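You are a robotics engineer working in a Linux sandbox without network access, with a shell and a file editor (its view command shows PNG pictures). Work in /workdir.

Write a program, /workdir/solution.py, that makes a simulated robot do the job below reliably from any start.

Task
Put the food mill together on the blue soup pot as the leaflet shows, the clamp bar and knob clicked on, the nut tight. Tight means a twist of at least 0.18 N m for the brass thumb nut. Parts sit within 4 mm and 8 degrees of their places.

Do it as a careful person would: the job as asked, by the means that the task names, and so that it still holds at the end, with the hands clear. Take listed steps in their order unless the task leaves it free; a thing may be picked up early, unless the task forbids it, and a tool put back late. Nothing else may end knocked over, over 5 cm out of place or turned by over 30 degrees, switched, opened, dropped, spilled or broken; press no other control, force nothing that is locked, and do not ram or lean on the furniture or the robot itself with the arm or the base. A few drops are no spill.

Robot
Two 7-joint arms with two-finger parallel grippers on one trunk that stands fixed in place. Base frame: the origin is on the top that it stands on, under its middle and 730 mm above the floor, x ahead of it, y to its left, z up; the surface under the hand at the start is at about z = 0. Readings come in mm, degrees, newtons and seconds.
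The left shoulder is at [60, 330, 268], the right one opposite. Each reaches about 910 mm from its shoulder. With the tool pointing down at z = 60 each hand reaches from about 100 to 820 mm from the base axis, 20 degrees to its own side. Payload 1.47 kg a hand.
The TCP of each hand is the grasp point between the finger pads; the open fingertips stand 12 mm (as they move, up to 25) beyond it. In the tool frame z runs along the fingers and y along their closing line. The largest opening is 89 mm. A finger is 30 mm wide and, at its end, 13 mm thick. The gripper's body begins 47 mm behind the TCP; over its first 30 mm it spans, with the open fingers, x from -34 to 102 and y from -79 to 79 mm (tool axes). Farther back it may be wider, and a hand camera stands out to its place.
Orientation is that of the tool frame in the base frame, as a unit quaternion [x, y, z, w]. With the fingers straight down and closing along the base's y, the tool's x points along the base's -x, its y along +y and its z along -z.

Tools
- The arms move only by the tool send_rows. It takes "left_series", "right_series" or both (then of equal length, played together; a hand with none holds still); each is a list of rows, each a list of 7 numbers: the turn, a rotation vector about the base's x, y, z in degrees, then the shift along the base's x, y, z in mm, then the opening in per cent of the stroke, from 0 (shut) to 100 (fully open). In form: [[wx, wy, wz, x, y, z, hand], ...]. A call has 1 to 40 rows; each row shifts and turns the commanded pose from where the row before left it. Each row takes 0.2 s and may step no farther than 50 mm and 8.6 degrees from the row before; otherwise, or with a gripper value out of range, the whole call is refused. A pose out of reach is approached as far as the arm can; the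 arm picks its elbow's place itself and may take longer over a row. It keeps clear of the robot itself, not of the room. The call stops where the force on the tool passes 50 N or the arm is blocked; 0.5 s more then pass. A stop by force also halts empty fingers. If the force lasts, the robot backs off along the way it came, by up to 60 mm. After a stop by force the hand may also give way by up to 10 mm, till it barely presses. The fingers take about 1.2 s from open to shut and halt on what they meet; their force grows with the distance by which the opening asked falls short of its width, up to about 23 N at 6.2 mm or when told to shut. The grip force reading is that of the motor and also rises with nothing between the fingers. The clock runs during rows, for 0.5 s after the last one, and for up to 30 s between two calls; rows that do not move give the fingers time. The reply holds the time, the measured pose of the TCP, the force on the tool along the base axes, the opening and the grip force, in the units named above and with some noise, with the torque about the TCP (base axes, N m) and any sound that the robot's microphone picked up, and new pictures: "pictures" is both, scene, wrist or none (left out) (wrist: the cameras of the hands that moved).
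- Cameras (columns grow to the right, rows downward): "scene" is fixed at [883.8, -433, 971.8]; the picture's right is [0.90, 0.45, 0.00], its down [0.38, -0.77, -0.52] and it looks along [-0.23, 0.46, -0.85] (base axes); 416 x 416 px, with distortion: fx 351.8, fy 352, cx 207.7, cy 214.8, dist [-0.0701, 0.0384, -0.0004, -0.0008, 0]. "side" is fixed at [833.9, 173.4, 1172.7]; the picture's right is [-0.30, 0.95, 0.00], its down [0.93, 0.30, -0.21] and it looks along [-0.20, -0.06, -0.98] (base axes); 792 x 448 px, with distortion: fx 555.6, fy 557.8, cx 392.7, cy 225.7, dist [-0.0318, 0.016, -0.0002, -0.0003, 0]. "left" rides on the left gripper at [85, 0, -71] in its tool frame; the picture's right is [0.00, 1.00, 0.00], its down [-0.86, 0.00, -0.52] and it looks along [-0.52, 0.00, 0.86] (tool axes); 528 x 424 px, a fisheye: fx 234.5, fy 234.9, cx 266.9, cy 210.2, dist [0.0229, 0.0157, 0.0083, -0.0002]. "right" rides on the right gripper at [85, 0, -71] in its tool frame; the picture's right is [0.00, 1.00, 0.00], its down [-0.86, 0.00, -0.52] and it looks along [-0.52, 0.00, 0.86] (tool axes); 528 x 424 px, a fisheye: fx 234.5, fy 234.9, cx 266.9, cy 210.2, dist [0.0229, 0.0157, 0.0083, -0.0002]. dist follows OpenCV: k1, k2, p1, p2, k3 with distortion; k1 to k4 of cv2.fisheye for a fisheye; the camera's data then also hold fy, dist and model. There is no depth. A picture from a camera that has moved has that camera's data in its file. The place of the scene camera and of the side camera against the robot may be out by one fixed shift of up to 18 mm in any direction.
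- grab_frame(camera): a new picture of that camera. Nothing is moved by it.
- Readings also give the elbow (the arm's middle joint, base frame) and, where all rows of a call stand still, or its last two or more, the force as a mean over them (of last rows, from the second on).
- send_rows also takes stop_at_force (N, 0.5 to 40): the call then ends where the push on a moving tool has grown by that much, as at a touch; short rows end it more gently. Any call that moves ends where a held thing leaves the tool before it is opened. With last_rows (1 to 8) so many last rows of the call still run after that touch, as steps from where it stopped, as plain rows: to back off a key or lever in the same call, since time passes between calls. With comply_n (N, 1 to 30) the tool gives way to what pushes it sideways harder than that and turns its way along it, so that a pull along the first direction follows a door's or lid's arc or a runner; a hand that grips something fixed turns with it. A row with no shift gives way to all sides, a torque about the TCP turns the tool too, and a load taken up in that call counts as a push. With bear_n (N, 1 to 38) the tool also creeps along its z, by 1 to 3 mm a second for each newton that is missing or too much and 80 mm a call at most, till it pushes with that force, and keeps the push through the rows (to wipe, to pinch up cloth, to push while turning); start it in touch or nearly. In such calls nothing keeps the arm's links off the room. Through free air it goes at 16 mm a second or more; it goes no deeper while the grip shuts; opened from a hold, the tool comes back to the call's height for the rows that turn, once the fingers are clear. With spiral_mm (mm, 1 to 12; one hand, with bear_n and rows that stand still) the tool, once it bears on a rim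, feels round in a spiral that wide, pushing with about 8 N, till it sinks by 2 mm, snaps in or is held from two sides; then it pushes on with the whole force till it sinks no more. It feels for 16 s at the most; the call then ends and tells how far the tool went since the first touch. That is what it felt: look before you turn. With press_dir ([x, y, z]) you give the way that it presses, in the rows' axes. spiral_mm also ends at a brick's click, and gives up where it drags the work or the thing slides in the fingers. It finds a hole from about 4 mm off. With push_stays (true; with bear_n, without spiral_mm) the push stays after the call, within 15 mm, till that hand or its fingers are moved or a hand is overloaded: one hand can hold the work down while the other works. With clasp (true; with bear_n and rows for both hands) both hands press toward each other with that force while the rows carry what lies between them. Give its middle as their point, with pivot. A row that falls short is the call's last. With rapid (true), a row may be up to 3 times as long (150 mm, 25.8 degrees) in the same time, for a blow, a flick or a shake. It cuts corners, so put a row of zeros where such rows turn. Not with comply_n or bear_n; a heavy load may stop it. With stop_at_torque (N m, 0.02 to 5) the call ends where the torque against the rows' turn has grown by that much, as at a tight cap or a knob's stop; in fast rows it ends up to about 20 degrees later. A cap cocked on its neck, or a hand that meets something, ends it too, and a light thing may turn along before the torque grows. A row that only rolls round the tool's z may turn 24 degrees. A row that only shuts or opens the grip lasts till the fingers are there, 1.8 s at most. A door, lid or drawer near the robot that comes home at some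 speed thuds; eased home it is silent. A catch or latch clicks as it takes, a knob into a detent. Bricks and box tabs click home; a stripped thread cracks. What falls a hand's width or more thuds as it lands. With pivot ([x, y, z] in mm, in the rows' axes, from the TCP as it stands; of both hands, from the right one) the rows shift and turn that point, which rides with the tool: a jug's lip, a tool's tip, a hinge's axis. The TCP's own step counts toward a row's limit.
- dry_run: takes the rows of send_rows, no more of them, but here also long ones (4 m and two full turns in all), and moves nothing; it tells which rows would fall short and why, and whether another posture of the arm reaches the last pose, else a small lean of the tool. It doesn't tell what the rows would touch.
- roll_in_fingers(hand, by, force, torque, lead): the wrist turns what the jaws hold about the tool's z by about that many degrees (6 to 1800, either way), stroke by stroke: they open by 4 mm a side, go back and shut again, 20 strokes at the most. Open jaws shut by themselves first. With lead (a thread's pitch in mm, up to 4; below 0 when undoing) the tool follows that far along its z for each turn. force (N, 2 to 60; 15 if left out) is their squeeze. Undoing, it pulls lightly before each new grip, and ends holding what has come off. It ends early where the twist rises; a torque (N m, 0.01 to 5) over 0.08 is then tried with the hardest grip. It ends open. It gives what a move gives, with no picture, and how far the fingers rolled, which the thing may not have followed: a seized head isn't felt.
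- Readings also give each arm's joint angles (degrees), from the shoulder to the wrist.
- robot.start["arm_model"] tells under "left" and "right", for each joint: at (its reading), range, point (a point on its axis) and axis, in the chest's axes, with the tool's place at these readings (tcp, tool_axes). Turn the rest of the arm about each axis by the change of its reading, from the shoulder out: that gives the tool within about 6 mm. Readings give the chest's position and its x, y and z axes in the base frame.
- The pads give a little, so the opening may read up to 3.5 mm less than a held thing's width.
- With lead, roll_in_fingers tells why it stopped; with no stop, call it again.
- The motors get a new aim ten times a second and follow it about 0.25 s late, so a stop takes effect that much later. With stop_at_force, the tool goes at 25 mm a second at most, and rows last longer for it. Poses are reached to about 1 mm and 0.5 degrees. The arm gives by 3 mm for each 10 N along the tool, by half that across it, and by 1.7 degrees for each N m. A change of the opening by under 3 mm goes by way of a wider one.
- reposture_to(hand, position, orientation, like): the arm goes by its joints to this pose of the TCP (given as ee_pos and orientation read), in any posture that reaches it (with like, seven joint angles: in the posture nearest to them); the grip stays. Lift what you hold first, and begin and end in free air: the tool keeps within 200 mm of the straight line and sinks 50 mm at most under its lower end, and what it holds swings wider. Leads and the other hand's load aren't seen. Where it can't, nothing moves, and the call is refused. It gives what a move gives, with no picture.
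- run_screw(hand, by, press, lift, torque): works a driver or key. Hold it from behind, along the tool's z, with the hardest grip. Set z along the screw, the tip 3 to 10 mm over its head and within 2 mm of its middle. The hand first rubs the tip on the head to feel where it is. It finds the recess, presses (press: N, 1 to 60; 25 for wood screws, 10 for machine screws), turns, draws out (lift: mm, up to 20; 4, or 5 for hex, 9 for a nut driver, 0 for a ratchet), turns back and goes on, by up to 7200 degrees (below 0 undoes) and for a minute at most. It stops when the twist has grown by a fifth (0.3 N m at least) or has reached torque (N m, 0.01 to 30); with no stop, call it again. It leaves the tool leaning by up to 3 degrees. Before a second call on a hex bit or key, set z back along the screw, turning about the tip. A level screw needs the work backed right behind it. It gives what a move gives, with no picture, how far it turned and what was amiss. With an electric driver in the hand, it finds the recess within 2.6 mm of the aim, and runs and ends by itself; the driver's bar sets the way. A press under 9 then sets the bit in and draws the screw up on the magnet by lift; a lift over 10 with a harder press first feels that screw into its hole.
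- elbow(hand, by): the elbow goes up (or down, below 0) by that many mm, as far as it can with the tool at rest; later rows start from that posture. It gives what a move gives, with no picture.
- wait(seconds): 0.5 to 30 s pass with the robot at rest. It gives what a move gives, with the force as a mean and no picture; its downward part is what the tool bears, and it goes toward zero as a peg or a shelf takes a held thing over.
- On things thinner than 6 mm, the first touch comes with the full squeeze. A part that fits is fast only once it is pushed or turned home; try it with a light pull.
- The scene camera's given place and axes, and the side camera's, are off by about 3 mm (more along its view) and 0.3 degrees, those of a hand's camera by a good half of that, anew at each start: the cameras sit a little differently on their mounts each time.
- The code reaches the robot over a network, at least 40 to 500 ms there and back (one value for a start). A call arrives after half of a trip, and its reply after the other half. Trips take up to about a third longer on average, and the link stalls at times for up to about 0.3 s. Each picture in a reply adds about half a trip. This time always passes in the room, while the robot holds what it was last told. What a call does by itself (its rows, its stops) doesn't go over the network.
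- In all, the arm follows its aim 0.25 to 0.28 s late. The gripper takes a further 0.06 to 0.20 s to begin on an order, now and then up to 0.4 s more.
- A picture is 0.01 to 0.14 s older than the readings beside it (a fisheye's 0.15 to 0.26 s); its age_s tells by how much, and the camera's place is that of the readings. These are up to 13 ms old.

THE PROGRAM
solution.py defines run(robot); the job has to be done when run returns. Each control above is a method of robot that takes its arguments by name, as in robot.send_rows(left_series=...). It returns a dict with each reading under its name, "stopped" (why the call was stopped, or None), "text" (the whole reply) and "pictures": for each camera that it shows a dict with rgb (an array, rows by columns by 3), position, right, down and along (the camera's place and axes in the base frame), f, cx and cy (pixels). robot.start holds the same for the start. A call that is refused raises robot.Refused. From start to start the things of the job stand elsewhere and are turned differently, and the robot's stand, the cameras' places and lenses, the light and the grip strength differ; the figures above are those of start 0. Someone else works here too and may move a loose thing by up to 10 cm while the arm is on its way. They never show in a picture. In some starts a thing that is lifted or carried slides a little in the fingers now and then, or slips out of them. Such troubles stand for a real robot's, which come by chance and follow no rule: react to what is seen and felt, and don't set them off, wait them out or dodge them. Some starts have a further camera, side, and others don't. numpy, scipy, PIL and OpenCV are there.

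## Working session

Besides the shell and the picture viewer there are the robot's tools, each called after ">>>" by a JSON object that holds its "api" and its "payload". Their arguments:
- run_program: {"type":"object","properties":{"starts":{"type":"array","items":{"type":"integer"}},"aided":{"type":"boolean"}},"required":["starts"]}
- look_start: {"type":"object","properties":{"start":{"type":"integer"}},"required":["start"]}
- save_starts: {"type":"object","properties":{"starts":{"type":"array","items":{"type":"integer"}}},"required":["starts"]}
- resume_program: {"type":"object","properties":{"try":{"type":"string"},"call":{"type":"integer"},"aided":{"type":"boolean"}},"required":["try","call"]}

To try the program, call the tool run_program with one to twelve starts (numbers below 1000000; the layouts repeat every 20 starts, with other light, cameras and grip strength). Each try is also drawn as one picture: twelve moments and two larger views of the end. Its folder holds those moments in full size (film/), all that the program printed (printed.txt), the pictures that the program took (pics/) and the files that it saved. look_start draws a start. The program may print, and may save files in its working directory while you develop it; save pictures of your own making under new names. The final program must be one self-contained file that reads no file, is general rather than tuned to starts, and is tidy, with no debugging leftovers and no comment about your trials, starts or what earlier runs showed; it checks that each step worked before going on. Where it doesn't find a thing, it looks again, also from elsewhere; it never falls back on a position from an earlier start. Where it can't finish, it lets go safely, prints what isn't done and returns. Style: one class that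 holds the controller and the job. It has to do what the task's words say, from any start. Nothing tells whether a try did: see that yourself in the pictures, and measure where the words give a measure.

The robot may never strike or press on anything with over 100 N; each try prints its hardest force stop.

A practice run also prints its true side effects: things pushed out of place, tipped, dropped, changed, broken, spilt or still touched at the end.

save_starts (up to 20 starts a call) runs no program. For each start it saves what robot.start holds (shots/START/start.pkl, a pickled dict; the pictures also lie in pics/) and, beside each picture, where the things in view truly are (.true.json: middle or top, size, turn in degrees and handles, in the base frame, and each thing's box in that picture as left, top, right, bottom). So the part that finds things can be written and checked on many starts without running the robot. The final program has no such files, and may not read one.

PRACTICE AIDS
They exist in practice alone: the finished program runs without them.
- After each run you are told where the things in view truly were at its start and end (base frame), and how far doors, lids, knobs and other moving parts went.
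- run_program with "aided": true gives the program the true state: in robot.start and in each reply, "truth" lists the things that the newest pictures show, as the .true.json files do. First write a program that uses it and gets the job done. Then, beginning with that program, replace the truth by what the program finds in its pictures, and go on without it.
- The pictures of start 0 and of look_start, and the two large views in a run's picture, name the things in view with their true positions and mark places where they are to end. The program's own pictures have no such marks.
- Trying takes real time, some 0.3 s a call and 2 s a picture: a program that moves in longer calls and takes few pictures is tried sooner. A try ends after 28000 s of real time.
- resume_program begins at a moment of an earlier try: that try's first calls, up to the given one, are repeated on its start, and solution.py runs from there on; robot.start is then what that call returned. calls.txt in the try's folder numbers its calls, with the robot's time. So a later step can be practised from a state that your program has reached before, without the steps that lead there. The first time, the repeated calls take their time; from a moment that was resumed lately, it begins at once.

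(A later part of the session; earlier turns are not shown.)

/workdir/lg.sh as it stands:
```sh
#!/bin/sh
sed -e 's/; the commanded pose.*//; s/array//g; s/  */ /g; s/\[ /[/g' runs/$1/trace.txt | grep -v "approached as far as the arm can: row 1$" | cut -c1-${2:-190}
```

```bash
cd /workdir && ./lg.sh 019_start2 240 | grep -v "meet the other" | sed -n '85,125p' | cut -c1-240; cat dev.py
```

```text
438s #244 ! the right upper arm leant on something, up to 5 N
439s #245 ! the right upper arm leant on something, up to 5 N
440s #246 grip True moved(tool) [1.2 -0.3 0.6] [0.8 4.6 0.8] [0.69, 0.23, 0.68, 0.55] gap 27.5 [err [0.1 0.1 -1.2] y-100 t30]
440s #246 pick_up True gap 27.5
451s #252 grip True moved(tool) [-0.4 0.1 0.6] [-0.3 0.8 0.1] [0.75, 0.76, 0.73, 0.73] gap 27.5 [err [-0.1 -0.2 -2.2] y-97 t1]
451s #252 track True [0.48] [0. 0. 0.] [err [-0.3 0.7 -0.6] y96 t0]
451s #252 measure paddle True [0.62, 0.62, 0.63] [497.8 -74.8 75.9] y119.9 t0.3 [err [-0.4 -1.1 -0.7] y120 t1]
456s #256 guarded False left [0.6 1.1 7. ] F [0.2, 0.0, -1.3] part [498.3 -74.3 188. ] y-0.3 t0.4
459s #258 guarded False left [-0.8 -0.5 7.6] F [-0.5, -0.3, -0.3] part [496.3 -76. 188.5] y0.2 t0.4
460s #259 grip True moved(tool) [-0.1 -0. 0.2] [0.1 0.2 0. ] [0.78, 0.78, 0.75, 0.76] gap 27.5 [err [0.3 -0.2 -1.9] y-97 t1]
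463s #261 guarded False left [0.8 1.3 2.8] F [-0.2, 0.7, -0.3] part [498.6 -74.1 183.8] y0.2 t0.7
463s #261 lower True [498.6 -74.1 183.8] y0.2 t0.7 aim [497.5 -75.3 184.9] y0.0 t0.3
471s #267 track True [0.5] [0. 0. 0.] [err [-0.3 0.7 -0.6] y96 t0]
471s #267 SITS nut True [0.56, 0.56] [498.2 -74.3 185. ] y-0.0 t1.6 off [0.9 1.2 0.1] [err [0. -0.2 -0.2] y-97 t0]
471s #267 >> The nut is on.
485s #274 HOLD right 6.2 gap 8.0 [52. 41. 16. 87. -64. 111. -40.]
495s #282 track True [0.5] [0. 0. 0.] [err [-0.3 0.7 -0.6] y96 t0]
495s #282 measure nut False [0.0] [498.2 -74.6 185. ] y0.5 t1.6 [err [0.1 -0.5 -0.2] y-97 t0]
501s #288 track True [0.52] [0. 0. 0.] [err [-0.3 0.7 -0.6] y96 t0]
501s #288 measure nut False [0.0] [498.3 -74.6 185.1] y0.5 t1.6 [err [0.1 -0.4 -0.1] y-98 t0]
507s #294 track True [0.51] [0. 0. 0.] [err [-0.3 0.7 -0.6] y96 t0]
507s #294 measure nut False [0.0] [498.3 -74.8 185.1] y0.7 t1.6 [err [0.2 -0.7 -0.1] y-98 t0]
513s #300 track True [0.51] [0. 0. 0.] [err [-0.3 0.7 -0.6] y96 t0]
513s #300 measure nut False [0.0] [498.3 -74.6 185.1] y0.6 t1.6 [err [0.2 -0.5 -0.1] y-98 t0]
520s #306 track True [0.52] [0. 0. 0.] [err [-0.3 0.7 -0.6] y96 t0]
520s #306 measure nut False [0.0] [498.2 -74.6 185.1] y0.5 t1.6 [err [0.1 -0.5 -0.1] y-98 t0]
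526s #312 track True [0.51] [0. 0. 0.] [err [-0.3 0.7 -0.6] y96 t0]
526s #312 measure nut False [0.0] [498.2 -74.6 185.1] y0.5 t1.6 [err [0.1 -0.4 -0.1] y-98 t0]
532s #318 track True [0.51] [0. 0. 0.] [err [-0.3 0.7 -0.6] y96 t0]
532s #318 measure nut False [0.0] [498.3 -74.8 185.1] y0.7 t1.6 [err [0.2 -0.6 -0.1] y-98 t0]
538s #324 track True [0.52] [0. 0. 0.] [err [-0.3 0.7 -0.6] y96 t0]
538s #324 measure nut False [0.0] [498.3 -74.6 185.1] y0.6 t1.6 [err [0.1 -0.5 -0.1] y-98 t0]
544s #330 track True [0.51] [0. 0. 0.] [err [-0.3 0.7 -0.6] y96 t0]
544s #330 measure nut False [0.0] [498.3 -74.7 185.2] y0.7 t1.6 [err [0.2 -0.6 -0. ] y-98 t0]
550s #336 track True [0.51] [0. 0. 0.] [err [-0.3 0.7 -0.6] y96 t0]
550s #336 measure nut False [0.0] [498.3 -74.6 185.2] y0.6 t1.6 [err [0.1 -0.5 -0. ] y-98 t0]
556s #342 track True [0.52] [0. 0. 0.] [err [-0.3 0.7 -0.6] y96 t0]
556s #342 measure nut False [0.0] [498.2 -74.7 185.2] y0.6 t1.6 [err [0.1 -0.5 -0. ] y-98 t0]
562s #348 track True [0.51] [0. 0. 0.] [err [-0.3 0.7 -0.6] y96 t0]
562s #348 measure nut False [0.0] [498.2 -74.6 185.2] y0.5 t1.6 [err [0.1 -0.4 -0. ] y-98 t0]
562s #348 >> Stopped: the nut won't come tight. Not done: putting the knob on, tightening the nut, setting the mill true.
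import glob,pickle,json,sys,time
import numpy as np
np.set_printoptions(precision=2,suppress=True,linewidth=170)
for _f in sorted(glob.glob('/workdir/src/*.py')): exec(compile(open(_f).read(),_f,'exec'))
def L(run,n): return pickle.load(open(f'/workdir/runs/{run}/{n}.pkl','rb'))
def campose(p):
    T=np.eye(4); M=np.array([p['right'],p['down'],p['along']]).T; u,_,vt=np.linalg.svd(M); T[:3,:3]=u@vt; T[:3,3]=p['position']; return T
def sheet(ims,cols,out='/workdir/v/a.png'):
    ims=[np.clip(i,0,255).astype(np.uint8) for i in ims]
    ims=[np.repeat(i[...,None],3,2) if i.ndim==2 else i for i in ims]
    while len(ims)%cols: ims.append(np.zeros_like(ims[0]))
    cv2.imwrite(out,np.vstack([np.hstack(ims[i:i+cols]) for i in range(0,len(ims),cols)])[...,::-1])
def overlay(view,items,n=400,others=(),pad=8,label=None,dots=True):
    px=[]
    for m,pose in items:
        p,_=visible_edges(m,carry(inverse(pose),view.camera[:3,3])); p=carry(pose,p)
        px.append(project(view,p[in_sight(view,p,others)]))
    allp=px[0] if len(px[0]) else project(view,carry(items[0][1],items[0][0].skin))
    lo,hi=allp.min(0),allp.max(0); c=(lo+hi)/2; h=(hi-lo).max()/2+pad; s=n/(2*h)
    M=np.array([[s,0,-(c[0]-h)*s],[0,s,-(c[1]-h)*s]])
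    im=np.clip(cv2.warpAffine(view.rgb,M,(n,n),flags=cv2.INTER_CUBIC),0,255).astype(np.uint8)
    for q,col in zip(px,[(0,255,0),(0,255,255),(255,0,255)]*5):
        for u in (q-(c-h))*s if dots else []: cv2.circle(im,(int(u[0]*16),int(u[1]*16)),14,col,-1,cv2.LINE_AA,4)
    if label: cv2.putText(im,label,(4,16),0,0.5,(255,255,0),1)
    return im
def desc(T): return f"{T[:3,3]} yaw {yaw_of(T):.1f} tilt {tilt_of(T):.1f}"
def nominal():
    M=np.eye(4); a=math.radians(31.125)
    M[:3,:3]=np.array([[0,1,0],[-math.cos(a),0,-math.sin(a)],[-math.sin(a),0,math.cos(a)]]).T; M[:3,3]=[85.15,0,-70.25]; return M
def pert(M,x): return placed(turn(x[3:6])@M,M[:3,3]+x[:3])
def joint(views,setup,x,sig,reaches=(8,4,2,2)):
    """setup(x)-> list of (model,pose,view index,camera pose). generic GN"""
    x=np.array(x,float); x0=x.copy(); prior=np.diag(1/np.square(sig))
    for reach in reaches:
        base=setup(x); alt=[setup(x+0.01*e) for e in np.eye(len(x))]; F=[]
        for k,(m,T,i,C) in enumerate(base):
            views[i].camera=C; e=edge_evidence(m,T,views[i],reach,())
            if not e: continue
            rel=inverse(C)@T@shift(*m.middle); D=[]
            for a in alt:
                d=inverse(rel)@inverse(a[k][3])@a[k][1]@shift(*m.middle); D.append(np.r_[d[:3,3],rotation_of(d)]/0.01)
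            F.append((e[0]@np.array(D).T,*e[1:]))
        J,pl,st,sh=(np.concatenate(i) for i in zip(*F)); ch=np.zeros(len(x))
        for w in np.geomspace(reach/2,max(reach/5,.6),8):
            be=st*np.exp(-.5*((pl-(J@ch)[:,None])/w)**2); ma=be.sum(1)+1e-9
            W=J.T*(sh*ma/(ma+.25))/(6*w*w+2); ch=np.linalg.solve(W@J+prior,W@((be*pl).sum(1)/ma)-prior@(x-x0))
        x+=ch
    sc=(st*np.exp(-.5*((pl-(J@ch)[:,None])/.8)**2)).max(1)@sh/sh.sum()
    return x,sc,np.sqrt(np.diag(np.linalg.inv(W@J+prior)))
def hough(views,T,rr,zz,res=0.25,arc=(0,360),per=False):
    rs=np.arange(*rr,res); zs=np.arange(*zz,res)[::-1]; ang=np.radians(np.linspace(*arc,72,endpoint=False)); out=[]
    R_,Z_=np.meshgrid(rs,zs)
    for v in views:
        acc=np.zeros(R_.shape)
        for a in ang:
            P=np.stack([R_*np.cos(a),R_*np.sin(a),Z_],-1); u=project(v,carry(T,P)); t=unit(project(v,carry(T,P+.1*np.array([-np.sin(a),np.cos(a),0])))-u)
            gx,gy=(sample(s,u) for s in v.slopes); g=np.linalg.norm(-gx*t[...,1:]+gy*t[...,:1],axis=-1); gt=np.linalg.norm(gx*t[...,:1]+gy*t[...,1:],axis=-1)
            acc+=np.clip(np.minimum(g,.12)-gt,0,None)
        out.append(acc/len(ang))
    im=np.mean(out,0); return im,rs,zs
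def showh(im,rs,zs,s=8,step=5):
    k=s*(rs[1]-rs[0]); o=cv2.applyColorMap(np.clip(cv2.resize(im,None,fx=k,fy=k,interpolation=cv2.INTER_CUBIC)/im.max()*255,0,255).astype(np.uint8),cv2.COLORMAP_INFERNO)[...,::-1].copy()
    for r in range(int(np.ceil(rs[0]/step))*step,int(rs[-1])+1,step): cv2.putText(o,str(r),(int((r-rs[0])*s),10),0,.35,(0,255,0)); o[::3,int((r-rs[0])*s)]=90
    for z in range(int(np.ceil(zs[-1]/step))*step,int(zs[0])+1,step): cv2.putText(o,str(z),(0,int((zs[0]-z)*s)),0,.35,(0,255,0)); o[int((zs[0]-z)*s),::3]=90
    return o
def peaks(im,rs,zs,n=8):
    m=(im==cv2.dilate(im,np.ones((7,7)))); i,j=np.nonzero(m); o=np.argsort(-im[i,j])[:n]
    return [(round(rs[j[k]],2),round(zs[i[k]],2),round(im[i[k],j[k]],3)) for k in o]
from scipy.spatial import cKDTree
def alledges(m,eye): return np.vstack([m.points]+[lathe_edges(b,eye,m.step)[0] for b in m.lathes])
def joint(views,setup,x,sig,reaches=(8,4,2,2),others=()):
    x=np.array(x,float); x0=x.copy(); prior=np.diag(1/np.square(sig))
    for reach in reaches:
        base=setup(x); alt=[setup(x+0.05*e) for e in np.eye(len(x))]; F=[]
        for k,(m,T,i,C) in enumerate(base):
            v=views[i]; v.camera=C; e=edge_evidence(m,T,v,reach,others)
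            if not e: continue
            eye=carry(inverse(T),C[:3,3]); P,_=visible_edges(m,eye); P=P[in_sight(v,carry(T,P),others)]
            rel=inverse(C)@T; D=[]
            for a in alt:
                m2=a[k][0]; Q=P
                if m2 is not m:
                    A=alledges(m2,eye); Q=A[cKDTree(A).query(P)[1]]
                    Q=np.where(np.linalg.norm(Q-P,axis=1,keepdims=True)>0.3,P,Q)
                D.append(((carry(inverse(rel)@inverse(a[k][3])@a[k][1],Q)-P)*e[0][:,:3]).sum(1)/0.05)
            F.append((np.array(D).T,*e[1:]))
        J,pl,st,sh=(np.concatenate(i) for i in zip(*F)); ch=np.zeros(len(x))
        for w in np.geomspace(reach/2,max(reach/5,.6),8):
            be=st*np.exp(-.5*((pl-(J@ch)[:,None])/w)**2); ma=be.sum(1)+1e-9
            W=J.T*(sh*ma/(ma+.25))/(6*w*w+2); ch=np.linalg.solve(W@J+prior,W@((be*pl).sum(1)/ma)-prior@(x-x0))
        x+=ch
    sc=(st*np.exp(-.5*((pl-(J@ch)[:,None])/.8)**2)).max(1)@sh/sh.sum()
    return x,sc,np.sqrt(np.diag(np.linalg.inv(W@J+prior)))
import functools
def cached(f):
    g=functools.lru_cache(None)(lambda t:f(*t)); return lambda x:g(tuple(np.round(x,5)))
class Fake:
    Refused=KeyError
    def __init__(s,n): s.start=pickle.load(open(f'/workdir/shots/{n%20}/start.pkl','rb'))
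def survey(s):
    P=pickle.load(open(glob.glob(f'/workdir/runs/01[01]_start{s}/survey.pkl')[0],'rb'))
    if s in(2,18): P=P[:6]
    J=FoodMillJob(Fake(s)); shots=[(p['hand'],p,p['tool'],p['gap']) for p in P]; J.calibrate(shots); V=[J.view_of(*x) for x in shots]
    T={}
    for p in P:
        for t in p['truth']: T[{'arm':'crank'}.get(t['name'].split()[-1],t['name'].split()[-1])+(('L' if t['centre'][1]>100 else 'R') if 'board' in t['name'] else '')]=t
    return J,V,T
def logviews(run,pred):
    D=L(run,'log'); out=[]
    for l in D['looks']:
        if pred(l):
            p=dict(l['pic'],rgb=cv2.imdecode(l['png'],1)); v=add_colours(make_view(p,l['tool'],D['mounts'][l['hand']],l['gap']),D['chromas'][l['hand']]); v.l=l; out.append(v)
    return D,out
def restore(run,call):
    D=L(run,'log'); l=[x for x in D['looks'] if x['call']<=call][-1]
    J=FoodMillJob(Fake(int(run.split('start')[1]))); J.counter=D['counter']; J.mounts=D['mounts']; J.chromas=D['chromas']
    J.fixtures=[(MODELS[n],p) for n,p in zip(('leaflet','board','board','fittings'),D['fixtures'])]
    J.poses=dict(l['poses']); J.built=list(l['built']); J.l=l; J.D=D; tools=dict(l['tools']); J.tool=lambda h:tools[h]; J.tools=tools; J.aims=dict(tools)
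    return J
```

View /workdir/runs/019_start2/film.png

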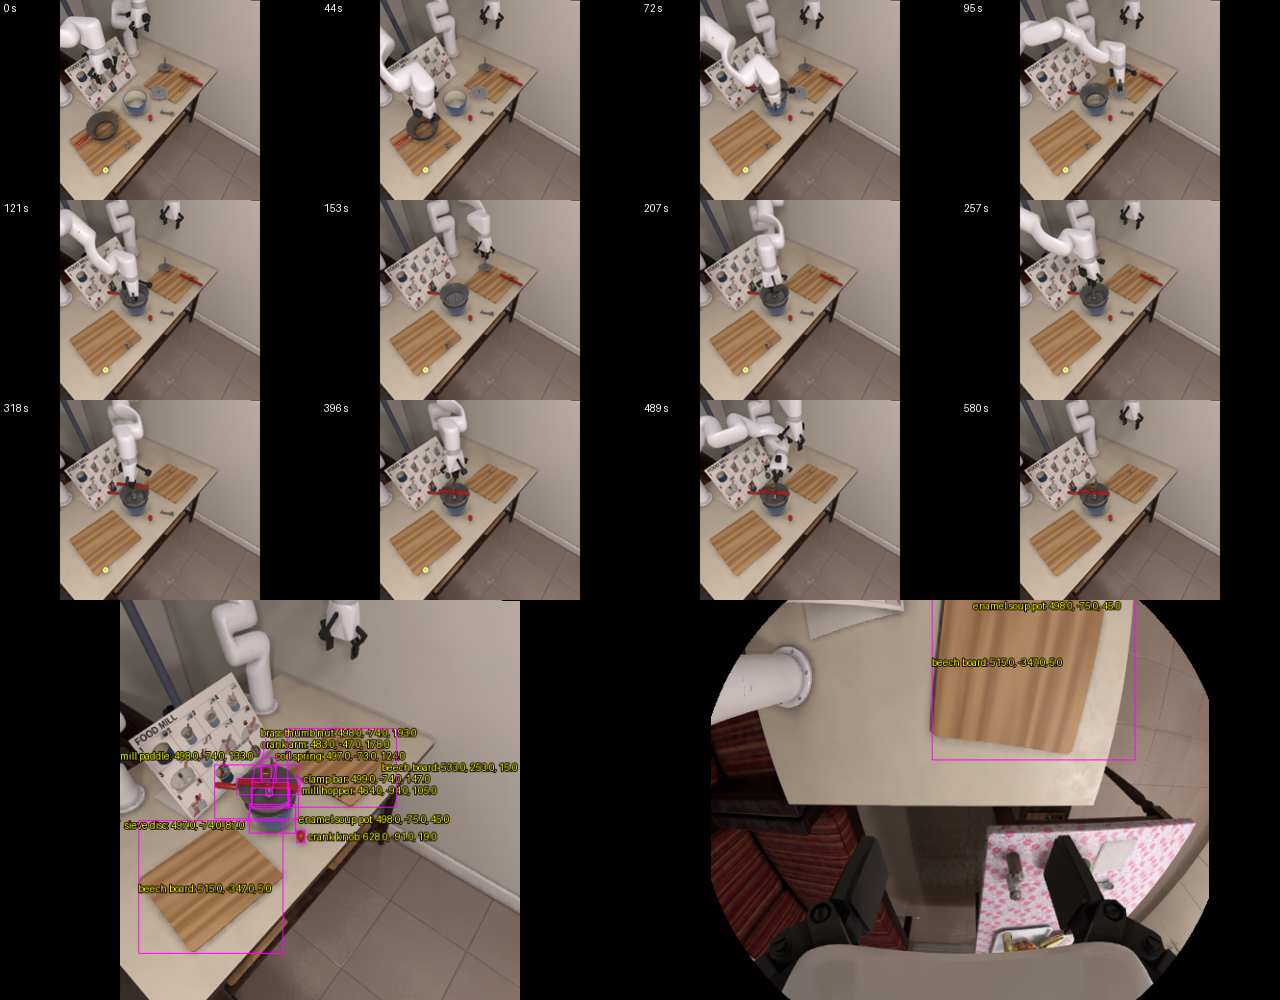

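View /workdir/runs/019_start6/film.png

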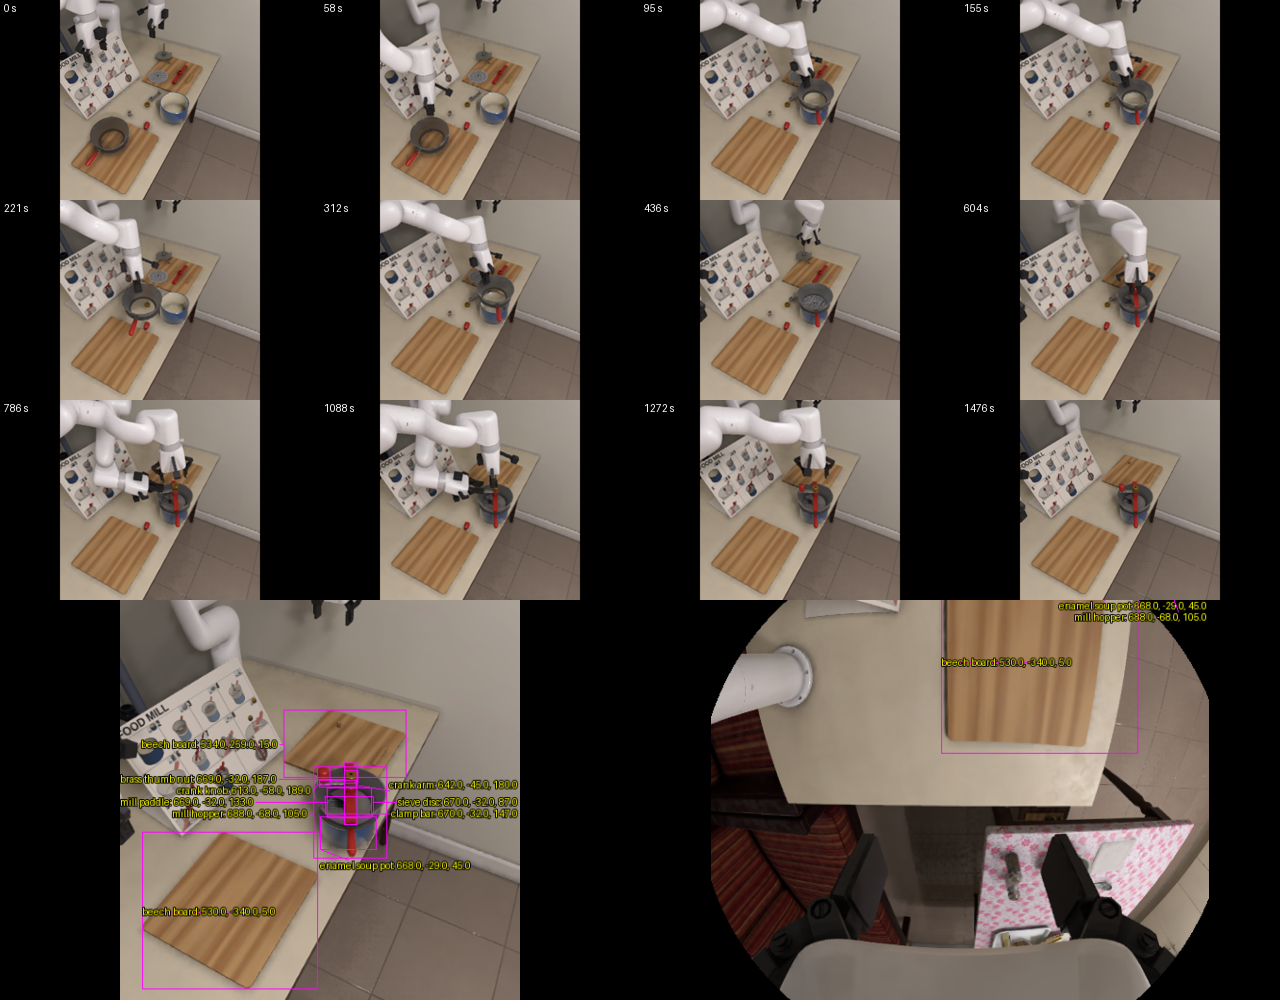

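```bash
cd /workdir && cat src/b_models* src/c_vision*
```

```text
# --------------------------------------------------------------------------------------- models

RED, BRASS, GREY, WOOD, BUSY = range(6, 11)
AROUND = range(0, 360, 15)


def fingertip(gap):
    """How far the fingertips stand beyond the TCP at this opening."""
    return math.sqrt(55.3 ** 2 - (gap / 2 - 9) ** 2) - 30.2


def finger_outline():
    """Edges of the open fingers, in the tool's frame."""
    y, z = 44.6, fingertip(88.85)
    lines = [[(-12, y, z), (12, y, z)], [(-15.1, y, z - 3), (-15.1, y, z - 28)],
             [(15.2, y + 6.8, z - 2), (15.2, y + 6.8, z - 10)], [(15.2, y + 2.5, z - 1.1), (15.2, y + 5.8, z - 1.1)]]
    return solid(lines=[np.array(line) * (1, side, 1) for line in lines for side in (1, -1)], step=0.7)


def finger_boxes(gap, margin=0.0):
    y, z = gap / 2, fingertip(gap)
    half = [box((-15, 15), (y, y + 7), (z - 44, z)), box((-15, 15), (y + 7, y + 14), (z - 44, z - 13)),
            box((-19, 19), (y + 1, y + 24), (-47, z - 40))]
    return [np.sort(b * (1, side, 1), axis=0) + np.array([[-margin], [margin]]) for b in half for side in (1, -1)]


def blade(radius, count):
    """Points of the paddle's blade, which rises anticlockwise from the paddle's x axis."""
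    angle = np.radians(np.linspace(0, 330.5, count))
    return np.c_[radius * np.cos(angle), radius * np.sin(angle), 2 + 3.4 * angle]


def turned(yaws, *rests):
    return [turn(Z * yaw) @ turn(rest) for rest in rests or [(0, 0, 0)] for yaw in yaws]


def kind(model, rests, colour=None, patch=lambda skin: skin):
    """Give a model the ways it may lie, and the colour that a patch of its skin shows."""
    model.rests, model.colour, model.patch = rests, colour, patch(model.skin)
    return model


UPRIGHT = turned([0])
BOARD = box((-139, 139), (-149.5, 149.5), (0, 8.5))
MODELS = {
    "counter": kind(solid(lines=[[(-400, -603, 0), (0, -603, 0), (0, 603, 0), (-400, 603, 0)]], step=8),
                    turned(np.arange(-3, 3.1, 0.5))),
    "leaflet": kind(solid(boxes=[box((-0.5, 0), (-211, 211), (0, 302))], step=6),
                    turned(np.arange(-24, 24.1, 1.5), Y * -29.4), GREY, lambda skin: skin[skin[:, 2] < 45]),
    "board": kind(solid(boxes=[BOARD], step=6), turned(range(0, 180, 2)), WOOD, lambda skin: skin[skin[:, 2] > 8]),
    "fittings": kind(solid([rod(5.4, 9, 29, shift(-64, 75))],
                           [box((104.5, 115.5), (-45.5, 45.5), (9, 14))]), UPRIGHT),
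    "pot": kind(solid([lathe([(0, 0), (70.1, 0), (70.6, 88.8), (66.9, 88.4), (66.8, 5.5), (0, 5.5)])], step=3),
                UPRIGHT, GREY, lambda skin: skin[skin[:, 2] > 88]),
    "hopper": kind(solid([lathe([(52.7, 0), (62, 0), (67, 19), (77.9, 19), (77.9, 21.5), (69.5, 21.5), (84.6, 68.6),
                                 (82.6, 70.8), (61.2, 2), (52.7, 2)]),
                          lathe([(0, 96), (7.5, 96), (9.5, 112), (9.5, 158), (5.5, 166), (0, 166)],
                                shift(z=47.5) @ turn(Y * 90))],
                         [box((80, 96), (-8, 8), (46, 50))], step=3),
                   turned(range(0, 360, 6)), RED, lambda skin: skin[skin[:, 0] > 100]),
    "disc": kind(solid([rod(58.4, 0, 3), lathe([(0, 3), (5.8, 3), (5.8, 23), (4, 25.7), (0, 25.7)])], step=2),
                 UPRIGHT + turned(AROUND[::2], Y * 10, Y * 159), GREY),
    "paddle": kind(solid([rod(13, 10, 31), rod(6.25, 31, 88),
                          lathe([(0, 101.3), (3, 101.3), (3, 111.2), (1.7, 112.7), (0, 112.7)])],
                         [box((-3.8, 3.8), (-3.8, 3.8), (88, 101.3))], [[(13, 0, 2), *blade(54, 121), (11.3, -6.4, 21.6)]],
                         [blade(radius, 2 * radius) for radius in range(16, 54, 4)]),
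                   turned(AROUND[::2], Y * 0, Y * 18, Y * -18, X * 18, X * -18) + turned(AROUND, Y * 116, Y * -116),
                   GREY, lambda skin: skin[skin[:, 2] < 25]),
    "spring": kind(solid([tube(7.4, 9.4, 1, 29)], step=1), UPRIGHT + turned(AROUND[:12], Y * 90), BUSY),
    "bar": kind(solid([tube(7.5, 13.7, 9.5, 30.3)],
                      [box(sorted((9 * side, 90 * side)), (-10.7, 10.7), (10, 15.6)) for side in (1, -1)]
                      + [box(sorted((87 * side, 90 * side)), (-10.2, 10.2), (0, 10)) for side in (1, -1)]),
                turned(range(0, 180, 5), X * 0, X * 180) + turned(range(0, 360, 6), X * 90), RED),
    "crank": kind(solid([lathe([(0, 3.5), (3.9, 3.5), (3.9, 28.2), (2.6, 29.7), (0, 29.7)], shift(62))],
                        [box((-11, 4.5), (4.5, 11), (0, 13.8)), box((4.5, 11), (-4.5, 11), (0, 13.8)),
                         box((-4.5, 11), (-11, -4.5), (0, 13.8)), box((-11, -4.5), (-11, 4.5), (0, 13.8)),
                         box((11, 71.6), (-8, 8), (0, 3.5))], step=1),
                  turned(range(0, 360, 10), Y * 0, Y * 14, Y * -14, X * 25, X * -25, X * 90, X * -90, Y * 165), GREY),
    "nut": kind(solid([lathe([(3.15, 0), (13.2, 0), (13.2, 14.9), (12.7, 15.6), (3.15, 15.6)])], step=1),
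                UPRIGHT + turned(AROUND[::3], Y * 30) + turned(AROUND[:12], Y * 90), BRASS),
    "knob": kind(solid([lathe([(0, 0), (9, 0), (12.1, 10.6), (12.9, 22.3), (11.9, 33.1), (5.3, 37.7), (0, 38)])], step=1),
                 UPRIGHT + turned(AROUND, Y * 90), RED),
}
END_FOR_END = {name: shift(z=length) @ turn(X * 180) for name, length in (("spring", 30), ("knob", 39))}
MOUNT = shift(85.15, 0, -70.25) @ turn(Y * -31.125) @ turn(Z * 90)


# --------------------------------------------------------------------------------------- vision

CHANNELS = np.array([[1 / 3, 1 / 3, 1 / 3], [1.2, -1.2, 0], [0.8, 0.8, -1.6]], np.float32)
SPAN = 280


def slopes_of(rgb):
    """The gradients of brightness and colour along columns and rows, as shares of the brightness."""
    smooth = cv2.GaussianBlur(rgb, (0, 0), 0.6) @ CHANNELS.T
    scale = 1 / (cv2.GaussianBlur(smooth[..., 0], (0, 0), 2.0) + 40)[..., None]
    return [cv2.Scharr(smooth, cv2.CV_32F, *order) * scale / 32 for order in ((1, 0), (0, 1))]


def chroma_of(rgb):
    logs = np.log(cv2.GaussianBlur(rgb, (0, 0), 0.8) + 6)
    return logs[..., :2] - logs[..., 1:]


def make_view(picture, tool, mount, gap=None):
    """A hand camera's picture with its pose, its gradients, and the posed solids that cover part of it."""
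    rgb, camera = picture["rgb"].astype(np.float32), tool @ mount
    covers = [] if gap is None else [(solid(boxes=finger_boxes(gap, 1), step=50), tool)]
    return SimpleNamespace(rgb=rgb, slopes=slopes_of(rgb), tool=tool, camera=camera, eye=camera[:3, 3], covers=covers,
                           k=picture["dist"], focal=np.array([picture["f"], picture["fy"]]),
                           centre=np.array([picture["cx"], picture["cy"]]) - 0.5, overhead=None)


def find_mount(pictures):
    """How a hand's camera sits on its tool, from pictures of the open fingers."""
    views = [make_view(picture, shift(), MOUNT) for picture in pictures]
    offset, _ = fit_edges(finger_outline(), shift(), views, (3, 3, 3, 0.1, 0.1, 0.15), (10, 4, 2, 2))
    return inverse(offset) @ MOUNT


def counter_chroma(views):
    """The counter's colour as the camera of these views renders it."""
    grid = np.stack(np.meshgrid(np.arange(280, 660, 8.0), np.arange(-450, 450, 8.0), 0), axis=-1).reshape(-1, 3)
    seen = np.vstack([sample(chroma_of(view.rgb), project(view, grid))[in_sight(view, grid)] for view in views])
    chroma = np.median(seen[seen.sum(axis=1) < np.percentile(seen.sum(axis=1), 20) + 0.2], axis=0)
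    for _ in range(8):
        chroma = np.average(seen, axis=0, weights=np.exp(-((seen - chroma) ** 2).sum(axis=1) / 0.04 ** 2) + 1e-12)
    return chroma


def add_colours(view, counter):
    """Give a view its maps of red, brass, grey, wood and fine texture."""
    warm, yellow = np.moveaxis(chroma_of(view.rgb) - counter.astype(np.float32), -1, 0)
    red = np.clip((warm - 0.45) / 0.3, 0, 1)
    brass = np.clip((yellow - 1.2 * warm - 0.2) / 0.25, 0, 1)
    grey = np.clip((-yellow - 0.015) / 0.05, 0, 1) * (1 - red)
    wood = np.clip((warm + yellow - 0.15) / 0.15, 0, 1) * (1 - red) * (1 - brass)
    gx, gy = (slope[..., 0] for slope in view.slopes)
    xx, xy, yy = (cv2.GaussianBlur(product, (0, 0), 2.5) for product in (gx * gx, gx * gy, gy * gy))
    weaker = np.sqrt(np.maximum(xx + yy - np.hypot(xx - yy, 2 * xy), 0) / 2)
    busy = np.clip((weaker - 0.01) / 0.025, 0, 1) * (1 - red) * (1 - brass) * (1 - wood)
    view.colours = np.dstack([red, brass, grey, wood, busy])
    return view


def project(view, points):
    """The pixels of points in a fisheye view."""
    p = (points - view.eye) @ view.camera[:3, :3]
    radius = np.hypot(p[..., 0], p[..., 1]) + 1e-9
    angle = np.arctan2(radius, p[..., 2])
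    square, k = angle * angle, view.k
    bent = angle * (1 + square * (k[0] + square * (k[1] + square * (k[2] + square * k[3]))))
    return p[..., :2] * (bent / radius)[..., None] * view.focal + view.centre


def sample(image, pixels):
    """The image's values at an array of pixels with two or three dimensions."""
    flat = pixels.reshape(len(pixels), -1, 2).astype(np.float32)
    values = cv2.remap(image, flat, None, cv2.INTER_LINEAR)
    return values.reshape(pixels.shape[:-1] + image.shape[2:])


def in_sight(view, points, others=()):
    """Which of the points lie in the picture, hidden by neither the view's covers nor the others."""
    pixels = project(view, points)
    seen = (np.linalg.norm(pixels - view.centre, axis=1) < 258) & (pixels[:, 1] > 4) & (pixels[:, 1] < 335)
    rays = unit(points - view.eye)
    for model, pose in [*view.covers, *others]:
        towards = carry(pose, model.middle) - view.eye
        near = seen & (towards @ towards - (rays @ towards) ** 2 < model.radius ** 2 + 4)
        if near.any():
            back = inverse(pose)
            seen[near] = ~hidden(model, carry(back, points[near]), carry(back, view.eye))
    return seen


def edge_evidence(model, pose, view, reach, others, pivot):
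    """For each visible edge point: how it moves with a shift and a turn, and the edges found across it."""
    points, tangents = visible_edges(model, carry(inverse(pose), view.eye))
    points, tangents = carry(pose, points), tangents @ pose[:3, :3].T
    seen = in_sight(view, points, others)
    if not seen.any():
        return None
    points, tangents = points[seen], tangents[seen]
    offsets = np.arange(-2 * reach - 1, 2 * reach + 1.5) / 2
    pixels = project(view, points)
    by_axis = (project(view, points[:, None] + 0.1 * np.eye(3)) - pixels[:, None]) * 10
    along = np.einsum("na,nap->np", tangents, by_axis)
    share = np.minimum(np.linalg.norm(along, axis=1) * model.step / 2, 1)
    across = unit(along) @ np.array([[0.0, 1.0], [-1.0, 0.0]])
    motion = np.einsum("nap,np->na", by_axis, across)
    jacobian = np.c_[motion, np.cross(points - pivot, motion) * np.pi / 180]
    probes = pixels[:, None] + offsets[:, None] * across[:, None]
    gx, gy = (sample(slope, probes) for slope in view.slopes)
    square = ((gx * across[:, :1, None] + gy * across[:, 1:, None]) ** 2).sum(axis=2)
    strength = np.sqrt(square) * (square / ((gx * gx + gy * gy).sum(axis=2) + 1e-12)) ** 2
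    left, here, right = np.sqrt(square[:, :-2]), np.sqrt(square[:, 1:-1]), np.sqrt(square[:, 2:])
    peak = (here > left) & (here >= right)
    places = offsets[1:-1] + peak * 0.25 * (right - left) / np.maximum(2 * here - left - right, 1e-9)
    strength = strength[:, 1:-1] ** 1.5
    return jacobian, places, peak * strength / (strength + 0.025 ** 1.5), share


def fit_together(things, views, spread, reaches=(8, 4, 2), others=(), frame=None):
    """Move posed models as one body onto the views' edges.

    spread: how far they may be off along and about the frame's axes (the base's, at the first thing's middle).
    Gives the motion and the share of their edges that the pictures bear out.
    """
    frame = shift(*carry(things[0][1], things[0][0].middle)) if frame is None else frame
    axes = np.kron(np.eye(2), frame[:3, :3])
    prior = axes @ np.diag(1 / np.square(spread)) @ axes.T
    motion, total, score = np.eye(4), np.zeros(6), 0.0
    for reach in reaches:
        pivot = carry(motion, frame[:3, 3])
        moved = [(model, motion @ pose) for model, pose in things]
        found = [edge_evidence(*thing, view, reach, [*others, *moved[:i], *moved[i + 1:]], pivot)
                 for i, thing in enumerate(moved) for view in views]
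        if not any(found):
            return motion, 0.0
        jacobian, places, strength, share = (np.concatenate(item) for item in zip(*filter(None, found)))
        change = np.zeros(6)
        for width in np.geomspace(reach / 2, max(reach / 5, 0.6), 8):
            belief = strength * np.exp(-0.5 * ((places - (jacobian @ change)[:, None]) / width) ** 2)
            mass = belief.sum(axis=1) + 1e-9
            weighted = jacobian.T * (share * mass / (mass + 0.25)) / (6 * width ** 2 + 2)
            change = np.linalg.solve(weighted @ jacobian + prior,
                                     weighted @ ((belief * places).sum(axis=1) / mass) - prior @ total)
        near = strength * np.exp(-0.5 * ((places - (jacobian @ change)[:, None]) / 0.8) ** 2)
        score = float(near.max(axis=1) @ share / (share.sum() + 5))
        motion = shift(*(pivot + change[:3])) @ turn(change[3:]) @ shift(*-pivot) @ motion
        total += change
    return motion, score


def fit_edges(model, pose, views, spread, reaches=(8, 4, 2), others=(), frame=None):
    motion, score = fit_together([(model, pose)], views, spread, reaches, others, frame)
    return motion @ pose, score


def thinned(points, most):
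    return points[np.linspace(0, len(points) - 1, min(most, len(points))).astype(int)]


def colour_share(model, pose, views, others=()):
    """How much of the model's patch shows its colour."""
    if model.colour is None:
        return 1.0
    patch = carry(pose, thinned(model.patch, 200))
    values = np.concatenate([sample(view.colours, project(view, patch))[in_sight(view, patch, others), model.colour - RED]
                             for view in views])
    return float(values.sum() / (len(values) + 10))


def overhead(view):
    """A view's edges in six directions and its colours, as a camera that looks straight down would see them."""
    if view.overhead is None:
        offsets = np.arange(-SPAN, SPAN + 1) / view.focal[0]
        rays = np.stack(np.meshgrid(offsets, offsets, -1.0, indexing="ij"), axis=-1)[:, :, 0]
        pixels = project(view, view.eye + rays)
        gy, gx = slopes_of(sample(view.rgb, pixels))
        xx, xy, yy = ((a * b).sum(axis=2) for a, b in ((gx, gx), (gx, gy), (gy, gy)))
        edges = []
        for angle in np.radians(range(0, 180, 30)):
            square = np.maximum(xx * math.sin(angle) ** 2 - xy * math.sin(2 * angle) + yy * math.cos(angle) ** 2, 0)
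            strength = square * (square / (xx + yy + 1e-12)) ** 6
            edges.append(strength / (strength + 0.02 ** 2))
        maps = np.dstack([*edges, sample(view.colours, pixels)])
        view.overhead = (maps * 255).astype(np.uint8), rays[::5, ::5]
    return view.overhead


def layer_maker(views, xs, ys, floor, others, free):
    """Gives a function from a height to the views' mean overhead maps on the free part of a level grid that high."""
    mask = free(np.stack(np.meshgrid(xs, ys, 0, indexing="ij"), axis=-1).reshape(-1, 3)).reshape(len(xs), len(ys))
    sources = []
    for view in views:
        maps, rays = overhead(view)
        drop = view.eye[2] - floor
        seen = in_sight(view, view.eye + rays.reshape(-1, 3) * drop, others).reshape(rays.shape[:2])
        weight = cv2.resize((seen / (rays * rays).sum(axis=2) ** 2).astype(np.float32), maps.shape[:2]) / drop
        size = int((xs[1] - xs[0]) * view.focal[0] / drop) + 1 | 1
        edges = cv2.dilate(maps[..., :RED].copy(), np.ones((size, size), np.uint8))
        sources.append((view, weight, np.moveaxis(np.dstack([edges, maps[..., RED:]]), -1, 0)))

    @functools.cache
    def layer(z):
        total, mass = np.zeros((BUSY + 1, len(xs), len(ys)), np.float32), np.full((len(xs), len(ys)), 2e-4, np.float32)
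        for view, weight, maps in sources:
            scale = view.focal[0] / max(view.eye[2] - z, 1)
            rows, columns = (np.rint((axis - at) * scale + SPAN).astype(int) for axis, at in zip((xs, ys), view.eye))
            i, j = (slice(*np.searchsorted(index, (0, 2 * SPAN))) for index in (rows, columns))
            part = weight[rows[i]][:, columns[j]]
            total[:, i, j] += maps[:, rows[i]][:, :, columns[j]] * part
            mass[i, j] += part
        return (total * mask / mass).astype(np.uint8)
    return layer


def marks(model, rest):
    """A model lying on z = 0 about the z axis: its pose, and its edges and colour as rows of x, y, z, channel."""
    skin = carry(rest, model.skin)
    pose = shift(*-carry(rest, model.middle)[:2], -skin[:, 2].min()) @ rest
    points, tangents = visible_edges(model, carry(inverse(pose), (1, 1, 400)))
    tangents = tangents @ pose[:3, :3].T
    edges = np.c_[carry(pose, points), np.rint(np.arctan2(tangents[:, 1], tangents[:, 0]) * 6 / np.pi) % 6]
    groups = [thinned(edges[(np.abs(tangents[:, 2]) < 0.9) & (edges[:, 2] < 110)], 50)]
    if model.colour is not None:
        groups.append(np.insert(carry(pose, thinned(model.patch, 24)), 3, model.colour, axis=1))
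    return pose, groups


def guesses(model, views, window, floor, others, count, free=lambda points: np.ones(len(points), bool)):
    """The poses, with their middles in a window ((x, x), (y, y)), that match the views best at a rough look."""
    cell, rim = max(3.0, model.step), int(model.radius / max(3.0, model.step)) + 2
    xs, ys = (np.arange(low - rim * cell, high + rim * cell, cell) for low, high in window)
    layer = layer_maker(views, xs, ys, floor, others, free)
    rows, columns, found = len(xs) - 2 * rim, len(ys) - 2 * rim, []
    for rest in model.rests:
        pose, groups = marks(model, rest)
        score = np.ones((rows, columns), np.float32)
        for group in groups:
            total = np.zeros((rows, columns), np.uint16)
            for i, j, z, channel in np.rint(group / (cell, cell, 4, 1)).astype(int) + (rim, rim, 0, 0):
                total += layer(floor + 4 * z)[channel, i:i + rows, j:j + columns]
            score *= total / np.float32(255 * len(group)) + np.float32(0.1)
        for _ in range(3):
            i, j = np.unravel_index(score.argmax(), score.shape)
            found.append((score[i, j], shift(xs[i + rim], ys[j + rim], floor) @ pose))
            score[max(i - 8, 0):i + 9, max(j - 8, 0):j + 9] = 0
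    chosen = []
    for _, pose in sorted(found, key=lambda item: -item[0]):
        close = [other for other in chosen if np.linalg.norm(carry(pose - other, model.middle)) < 40]
        if len(close) < count / 2 and len(chosen) < count and all(misfit(model, pose, other) > 1 for other in close):
            chosen.append(pose)
    return chosen


def misfit(model, a, b):
    """How far two poses of a model differ, in steps that an edge fit can bridge."""
    return max(np.linalg.norm(carry(a - b, model.middle)) / 8, askew(a, b) / 20)


def best_views(model, pose, views, others, count=3):
    """The views that show most of a model, and largest."""
    skin = carry(pose, thinned(model.skin, 60))
    worth = [in_sight(view, skin, others).mean() ** 2 / np.linalg.norm(skin[0] - view.eye) for view in views]
    return [views[i] for i in np.argsort(worth)[::-1][:count] if worth[i] > 0.15 * max(worth)]


def refine(model, poses, views, spread, others=(), plausible=lambda pose: True):
    """Fit each of the poses; gives the best plausible one and its score."""
    best = None, 0.0
    for pose in poses:
        useful = best_views(model, pose, views, others, 3 if model.radius < 150 else 8)
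        if useful:
            pose, score = fit_edges(model, pose, useful, spread, (6, 4, 2, 2), others)
            share = colour_share(model, pose, useful, others)
            score *= min(1, 0.15 + share * (2.5 if model.colour == GREY else 1.4))
            best = (pose, score) if score > best[1] and plausible(pose) else best
    return best
```

```bash
cd /workdir && for s in 7 10; do echo == $s; ./lg.sh 019_start$s 200 | grep -E "INSPECT|MOVED|leant|blocked|slipped|APPROACH|set down|turn_nut|HOLD|guarded|reach|False" | cut -c1-170; done; head -c 1500 runs/019_start6/calls.txt; grep -n roll_in runs/019_start6/calls.txt | cut -c1-300
```

```text
== 7
44s #16 APPROACH hopper right final=True cost 17.7 w6 gap 22 grip [51.8 -61.7 60.5] pitch 18 goalyaw -165 j [24 2 6 136 -27 44 14]
96s #48 APPROACH disc left final=True cost 7.5 w11.6 gap 27.6 grip [-2.8 -0.7 30.3] pitch 10 goalyaw 60 j [11 18 -18 119 -7 42 -91]
124s #65 guarded False left [0. 0.1 4.6] F [1.0, -0.2, 0.3] part [447.2 128.8 73.5] y59.9 t0.4
141s #78 APPROACH paddle left final=True cost 3.8 w12.4 gap 28.4 grip [0. -0. 77.5] pitch 0 goalyaw 106 j [-5 -6 -22 139 -3 47 -103]
172s #95 guarded False left [0.5 0. 2.8] F [0.3, 0.5, -1.7] part [448.9 127.6 76.3] y105.4 t0.2
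191s #107 APPROACH spring left final=True cost 6.7 w19.6 gap 35.6 grip [-3.5 3.5 29.1] pitch 0 goalyaw 180 j [18 27 23 104 -12 52 11]
241s #139 APPROACH bar left final=True cost 5.5 w26.6 gap 42.6 grip [-0. 0. 33.4] pitch 0 goalyaw -165 j [9 36 16 93 -11 54 -32]
274s #161 guarded False left [-0. -0.3 3.5] F [0.5, -0.6, -2.3] part [447.5 128.1 129.6] y-164.3 t0.4
290s #172 ! the left upper arm leant on something, up to 49 N
290s #172 ! stopped in row 5 (left hand): the arm was blocked (upper arm on something outside)
292s #173 ! the left upper arm leant on something, up to 37 N
294s #174 ! the left upper arm leant on something, up to 55 N
294s #174 ! stopped in row 5 (left hand): the arm was blocked (upper arm on something outside)
296s #175 ! the left upper arm leant on something, up to 28 N
306s #180 MOVED leaflet [205.0, 54.0, 133.0] [216.0, 57.0, 133.0] 0
360s #202 ! the left upper arm leant on something, up to 5 N
362s #204 ! the left upper arm leant on something, up to 9 N
363s #205 ! the left upper arm leant on something, up to 9 N
365s #206 ! the left upper arm leant on something, up to 9 N
366s #207 APPROACH crank left final=True cost 23.3 w7.6 gap 23.6 grip [69.3 4.2 29.4] pitch 32 goalyaw 105 j [-29 48 19 72 -20 63 8]
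370s #208 ! the left upper arm leant on something, up to 5 N
383s #218 pick_up False gap 23.9
393s #225 APPROACH crank left final=True cost 23.7 w7.6 gap 23.6 grip [59.5 4.3 33.4] pitch 32 goalyaw 105 j [-10 40 6 89 -49 54 -81]
411s #234 MOVED leaflet [218.0, 57.0, 133.0] [230.0, 71.0, 133.0] 0
427s #246 guarded False left [0.7 0.1 5.4] F [-0.4, 0.0, -0.8] part [448.9 129.6 166.1] y105.4 t1.3
452s #263 APPROACH nut right final=True cost 8.6 w26.6 gap 42.6 grip [-0. -0. 27.9] pitch 0 goalyaw 165 j [33 42 -16 81 13 57 -6]
479s #280 guarded False left [0.1 0.5 2.7] F [-0.4, -0.7, 0.3] part [447.6 129.4 183.9] y165.0 t1.2
510s #300 HOLD left 6.0 gap 7.9 [2. -5. -17. 153. 82. 75. 33.]
583s #316 turn_nut 720 None holder F [0.4, -0.3, 0.7]
654s #331 turn_nut 720 None holder F [-0.7, 1.0, -0.1]
752s #346 turn_nut 720 None holder F [1.1, 0.2, 5.9]
791s #365 turn_nut 720 23.0 holder F [2.2, 0.5, 6.2]
824s #379 turn_nut 720 22.0 holder F [1.0, 0.7, 5.8]
855s #398 APPROACH knob left final=True cost 4.0 w25.6 gap 41.6 grip [-0. 0. 29.5] pitch 0 goalyaw -90 j [26 24 30 115 -17 45 112]
881s #415 guarded False left [-0.4 0.3 5.2] F [-0.4, 0.6, -1.8] part [433.5 187.4 168.9] y-89.9 t0.4
909s #435 INSPECT [3.2 -0.9 -0. ] 6.5 true [3. 0.] nut [3. 0.] [-167.0, 94.0, 99.0]
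945s #458 INSPECT [-0.6 0.1 -0. ] -0.6 true [-1. 2.] nut [-1. 1.] [-166.0, 102.0, 107.0]
== 10
54s #19 APPROACH hopper right final=True cost 18.4 w6 gap 22 grip [0. 80.5 60.5] pitch 18 goalyaw -165 j [12 35 -22 87 10 79 -98]
107s #48 APPROACH disc right final=True cost 5.5 w11.6 gap 27.6 grip [-0. 0. 29.] pitch 0 goalyaw -165 j [65 32 -20 98 13 52 26]
138s #65 guarded False left [0.6 0.5 3.6] F [-0.4, -0.9, 0.4] part [628.7 -37.8 72.4] y-164.9 t0.1
165s #82 APPROACH paddle left final=True cost 5.2 w12.4 gap 28.4 grip [-0. -0. 77.5] pitch 0 goalyaw 105 j [11 -15 -18 148 -6 47 -89]
199s #100 guarded False left [-0.1 0.4 4.9] F [0.0, 0.4, -1.7] part [629.5 -36.6 75.7] y104.8 t0.1
230s #116 APPROACH spring right final=True cost 8.0 w19.6 gap 35.6 grip [2.6 -9.7 29.1] pitch 0 goalyaw 180 j [13 6 10 136 -2 38 -77]
291s #151 APPROACH bar left final=True cost 7.7 w26.6 gap 42.6 grip [2.6 0. 34.7] pitch 10 goalyaw -166 j [6 17 -17 122 27 40 -92]
330s #174 guarded False left [1. 0.2 3.3] F [0.1, 0.4, -1.2] part [627.9 -38. 129.9] y-165.5 t0.1
348s #185 APPROACH crank left final=True cost 13.3 w7.6 gap 23.6 grip [63.7 -1. 27.2] pitch 10 goalyaw 105 j [28 44 -20 77 14 68 17]
405s #216 APPROACH nut left final=True cost 11.4 w26.6 gap 42.6 grip [3.8 0. 29.1] pitch 10 goalyaw 150 j [55 23 -3 114 -9 36 48]
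433s #232 guarded False left [1.1 -0.1 7.1] F [0.9, -0.5, 0.0] part [630.5 -37.7 188.1] y150.0 t0.4
436s #234 guarded False left [-0.7 -0.4 3.2] F [-0.1, 0.6, 0.4] part [628. -38.2 184.2] y150.0 t0.2
460s #247 HOLD left 6.4 gap 7.8 [5. 26. 7. 112. 95. 62. 43.]
535s #263 turn_nut 720 None holder F [0.5, -0.4, 0.3]
610s #278 turn_nut 720 None holder F [0.3, -1.3, 0.1]
683s #293 turn_nut 720 None holder F [1.2, 0.5, 4.4]
742s #308 turn_nut 720 163.0 holder F [-0.1, 1.2, 4.6]
779s #322 turn_nut 720 52.0 holder F [1.5, 0.1, 4.2]
814s #342 APPROACH knob right final=True cost 5.4 w25.6 gap 41.6 grip [0. 0. 29.5] pitch 0 goalyaw -75 j [12 12 6 126 -2 43 3]
843s #358 guarded False left [-0.3 0.4 4.3] F [-0.1, -0.5, 0.6] part [617.5 22.8 169.2] y-75.1 t0.1
872s #376 INSPECT [2.5 1.7 -0. ] 9.7 true [3. 1.] nut [3. 2.] [-168.0, 93.0, 95.0]
915s #400 INSPECT [-0.3 0.6 -0. ] 0.6 true [0. 0.] nut [-1. 0.] [-167.0, 103.0, 105.0]
1 0.9 s send_rows
2 2.4 s elbow
3 3.9 s elbow
4 5.0 s elbow
5 8.8 s send_rows
6 10.5 s send_rows
7 13.4 s send_rows
8 15.2 s send_rows
9 17.4 s send_rows
10 18.4 s send_rows
11 41.9 s send_rows
12 44.2 s send_rows
13 46.0 s send_rows
14 47.8 s send_rows
15 48.8 s send_rows
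16 50.8 s send_rows
17 51.8 s send_rows
18 57.9 s send_rows
19 59.3 s send_rows
20 61.6 s send_rows
21 63.2 s send_rows
22 64.8 s send_rows
23 66.2 s send_rows
24 67.2 s send_rows
25 70.5 s send_rows
26 72.8 s send_rows
27 74.8 s send_rows
28 75.7 s send_rows
29 77.9 s send_rows
30 78.9 s send_rows
31 80.2 s send_rows
32 82.0 s send_rows
33 83.0 s send_rows
34 85.6 s send_rows
35 87.0 s send_rows
36 89.3 s send_rows
37 90.3 s send_rows
38 91.8 s send_rows
39 93.9 s send_rows
40 95.1 s send_rows
41 97.5 s send_rows
42 98.7 s send_rows
43 100.9 s send_rows
44 102.1 s send_rows
45 104.5 s send_rows
46 105.5 s send_rows
47 106.9 s send_rows
48 109.2 s send_rows
49 110.4 s send_rows
50 112.6 s send_rows
51 113.8 s send_rows
52 116.0 s send_rows
53 117.2 s send_rows
54 119.5 s send_rows
55 121.7 s send_rows
56 123.7 s send_rows
57 124.7 s send_rows
58 126.9 s send_rows
59 127.9 s send_rows
60 129.2 s send_rows
61 131.0 s send_rows
62 132.0 s send_rows
63 134.2 s send_rows
64 135.4 s send_rows
65 137.6 s send_rows
66 138.5 s send_rows
67 140.0 s send_rows
68 142.1 s send_rows
69 143.3 s send_rows
70 145.8 s send_rows
71 147.0 s send_rows
72 149.1 s send_rows
73 150.3 s send_rows
74 152.6 s send_rows
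75 153.6 s sen435:435 853.2 s roll_in_fingers
450:450 930.6 s roll_in_fingers
465:465 1032.3 s roll_in_fingers
481:481 1071.6 s roll_in_fingers
```

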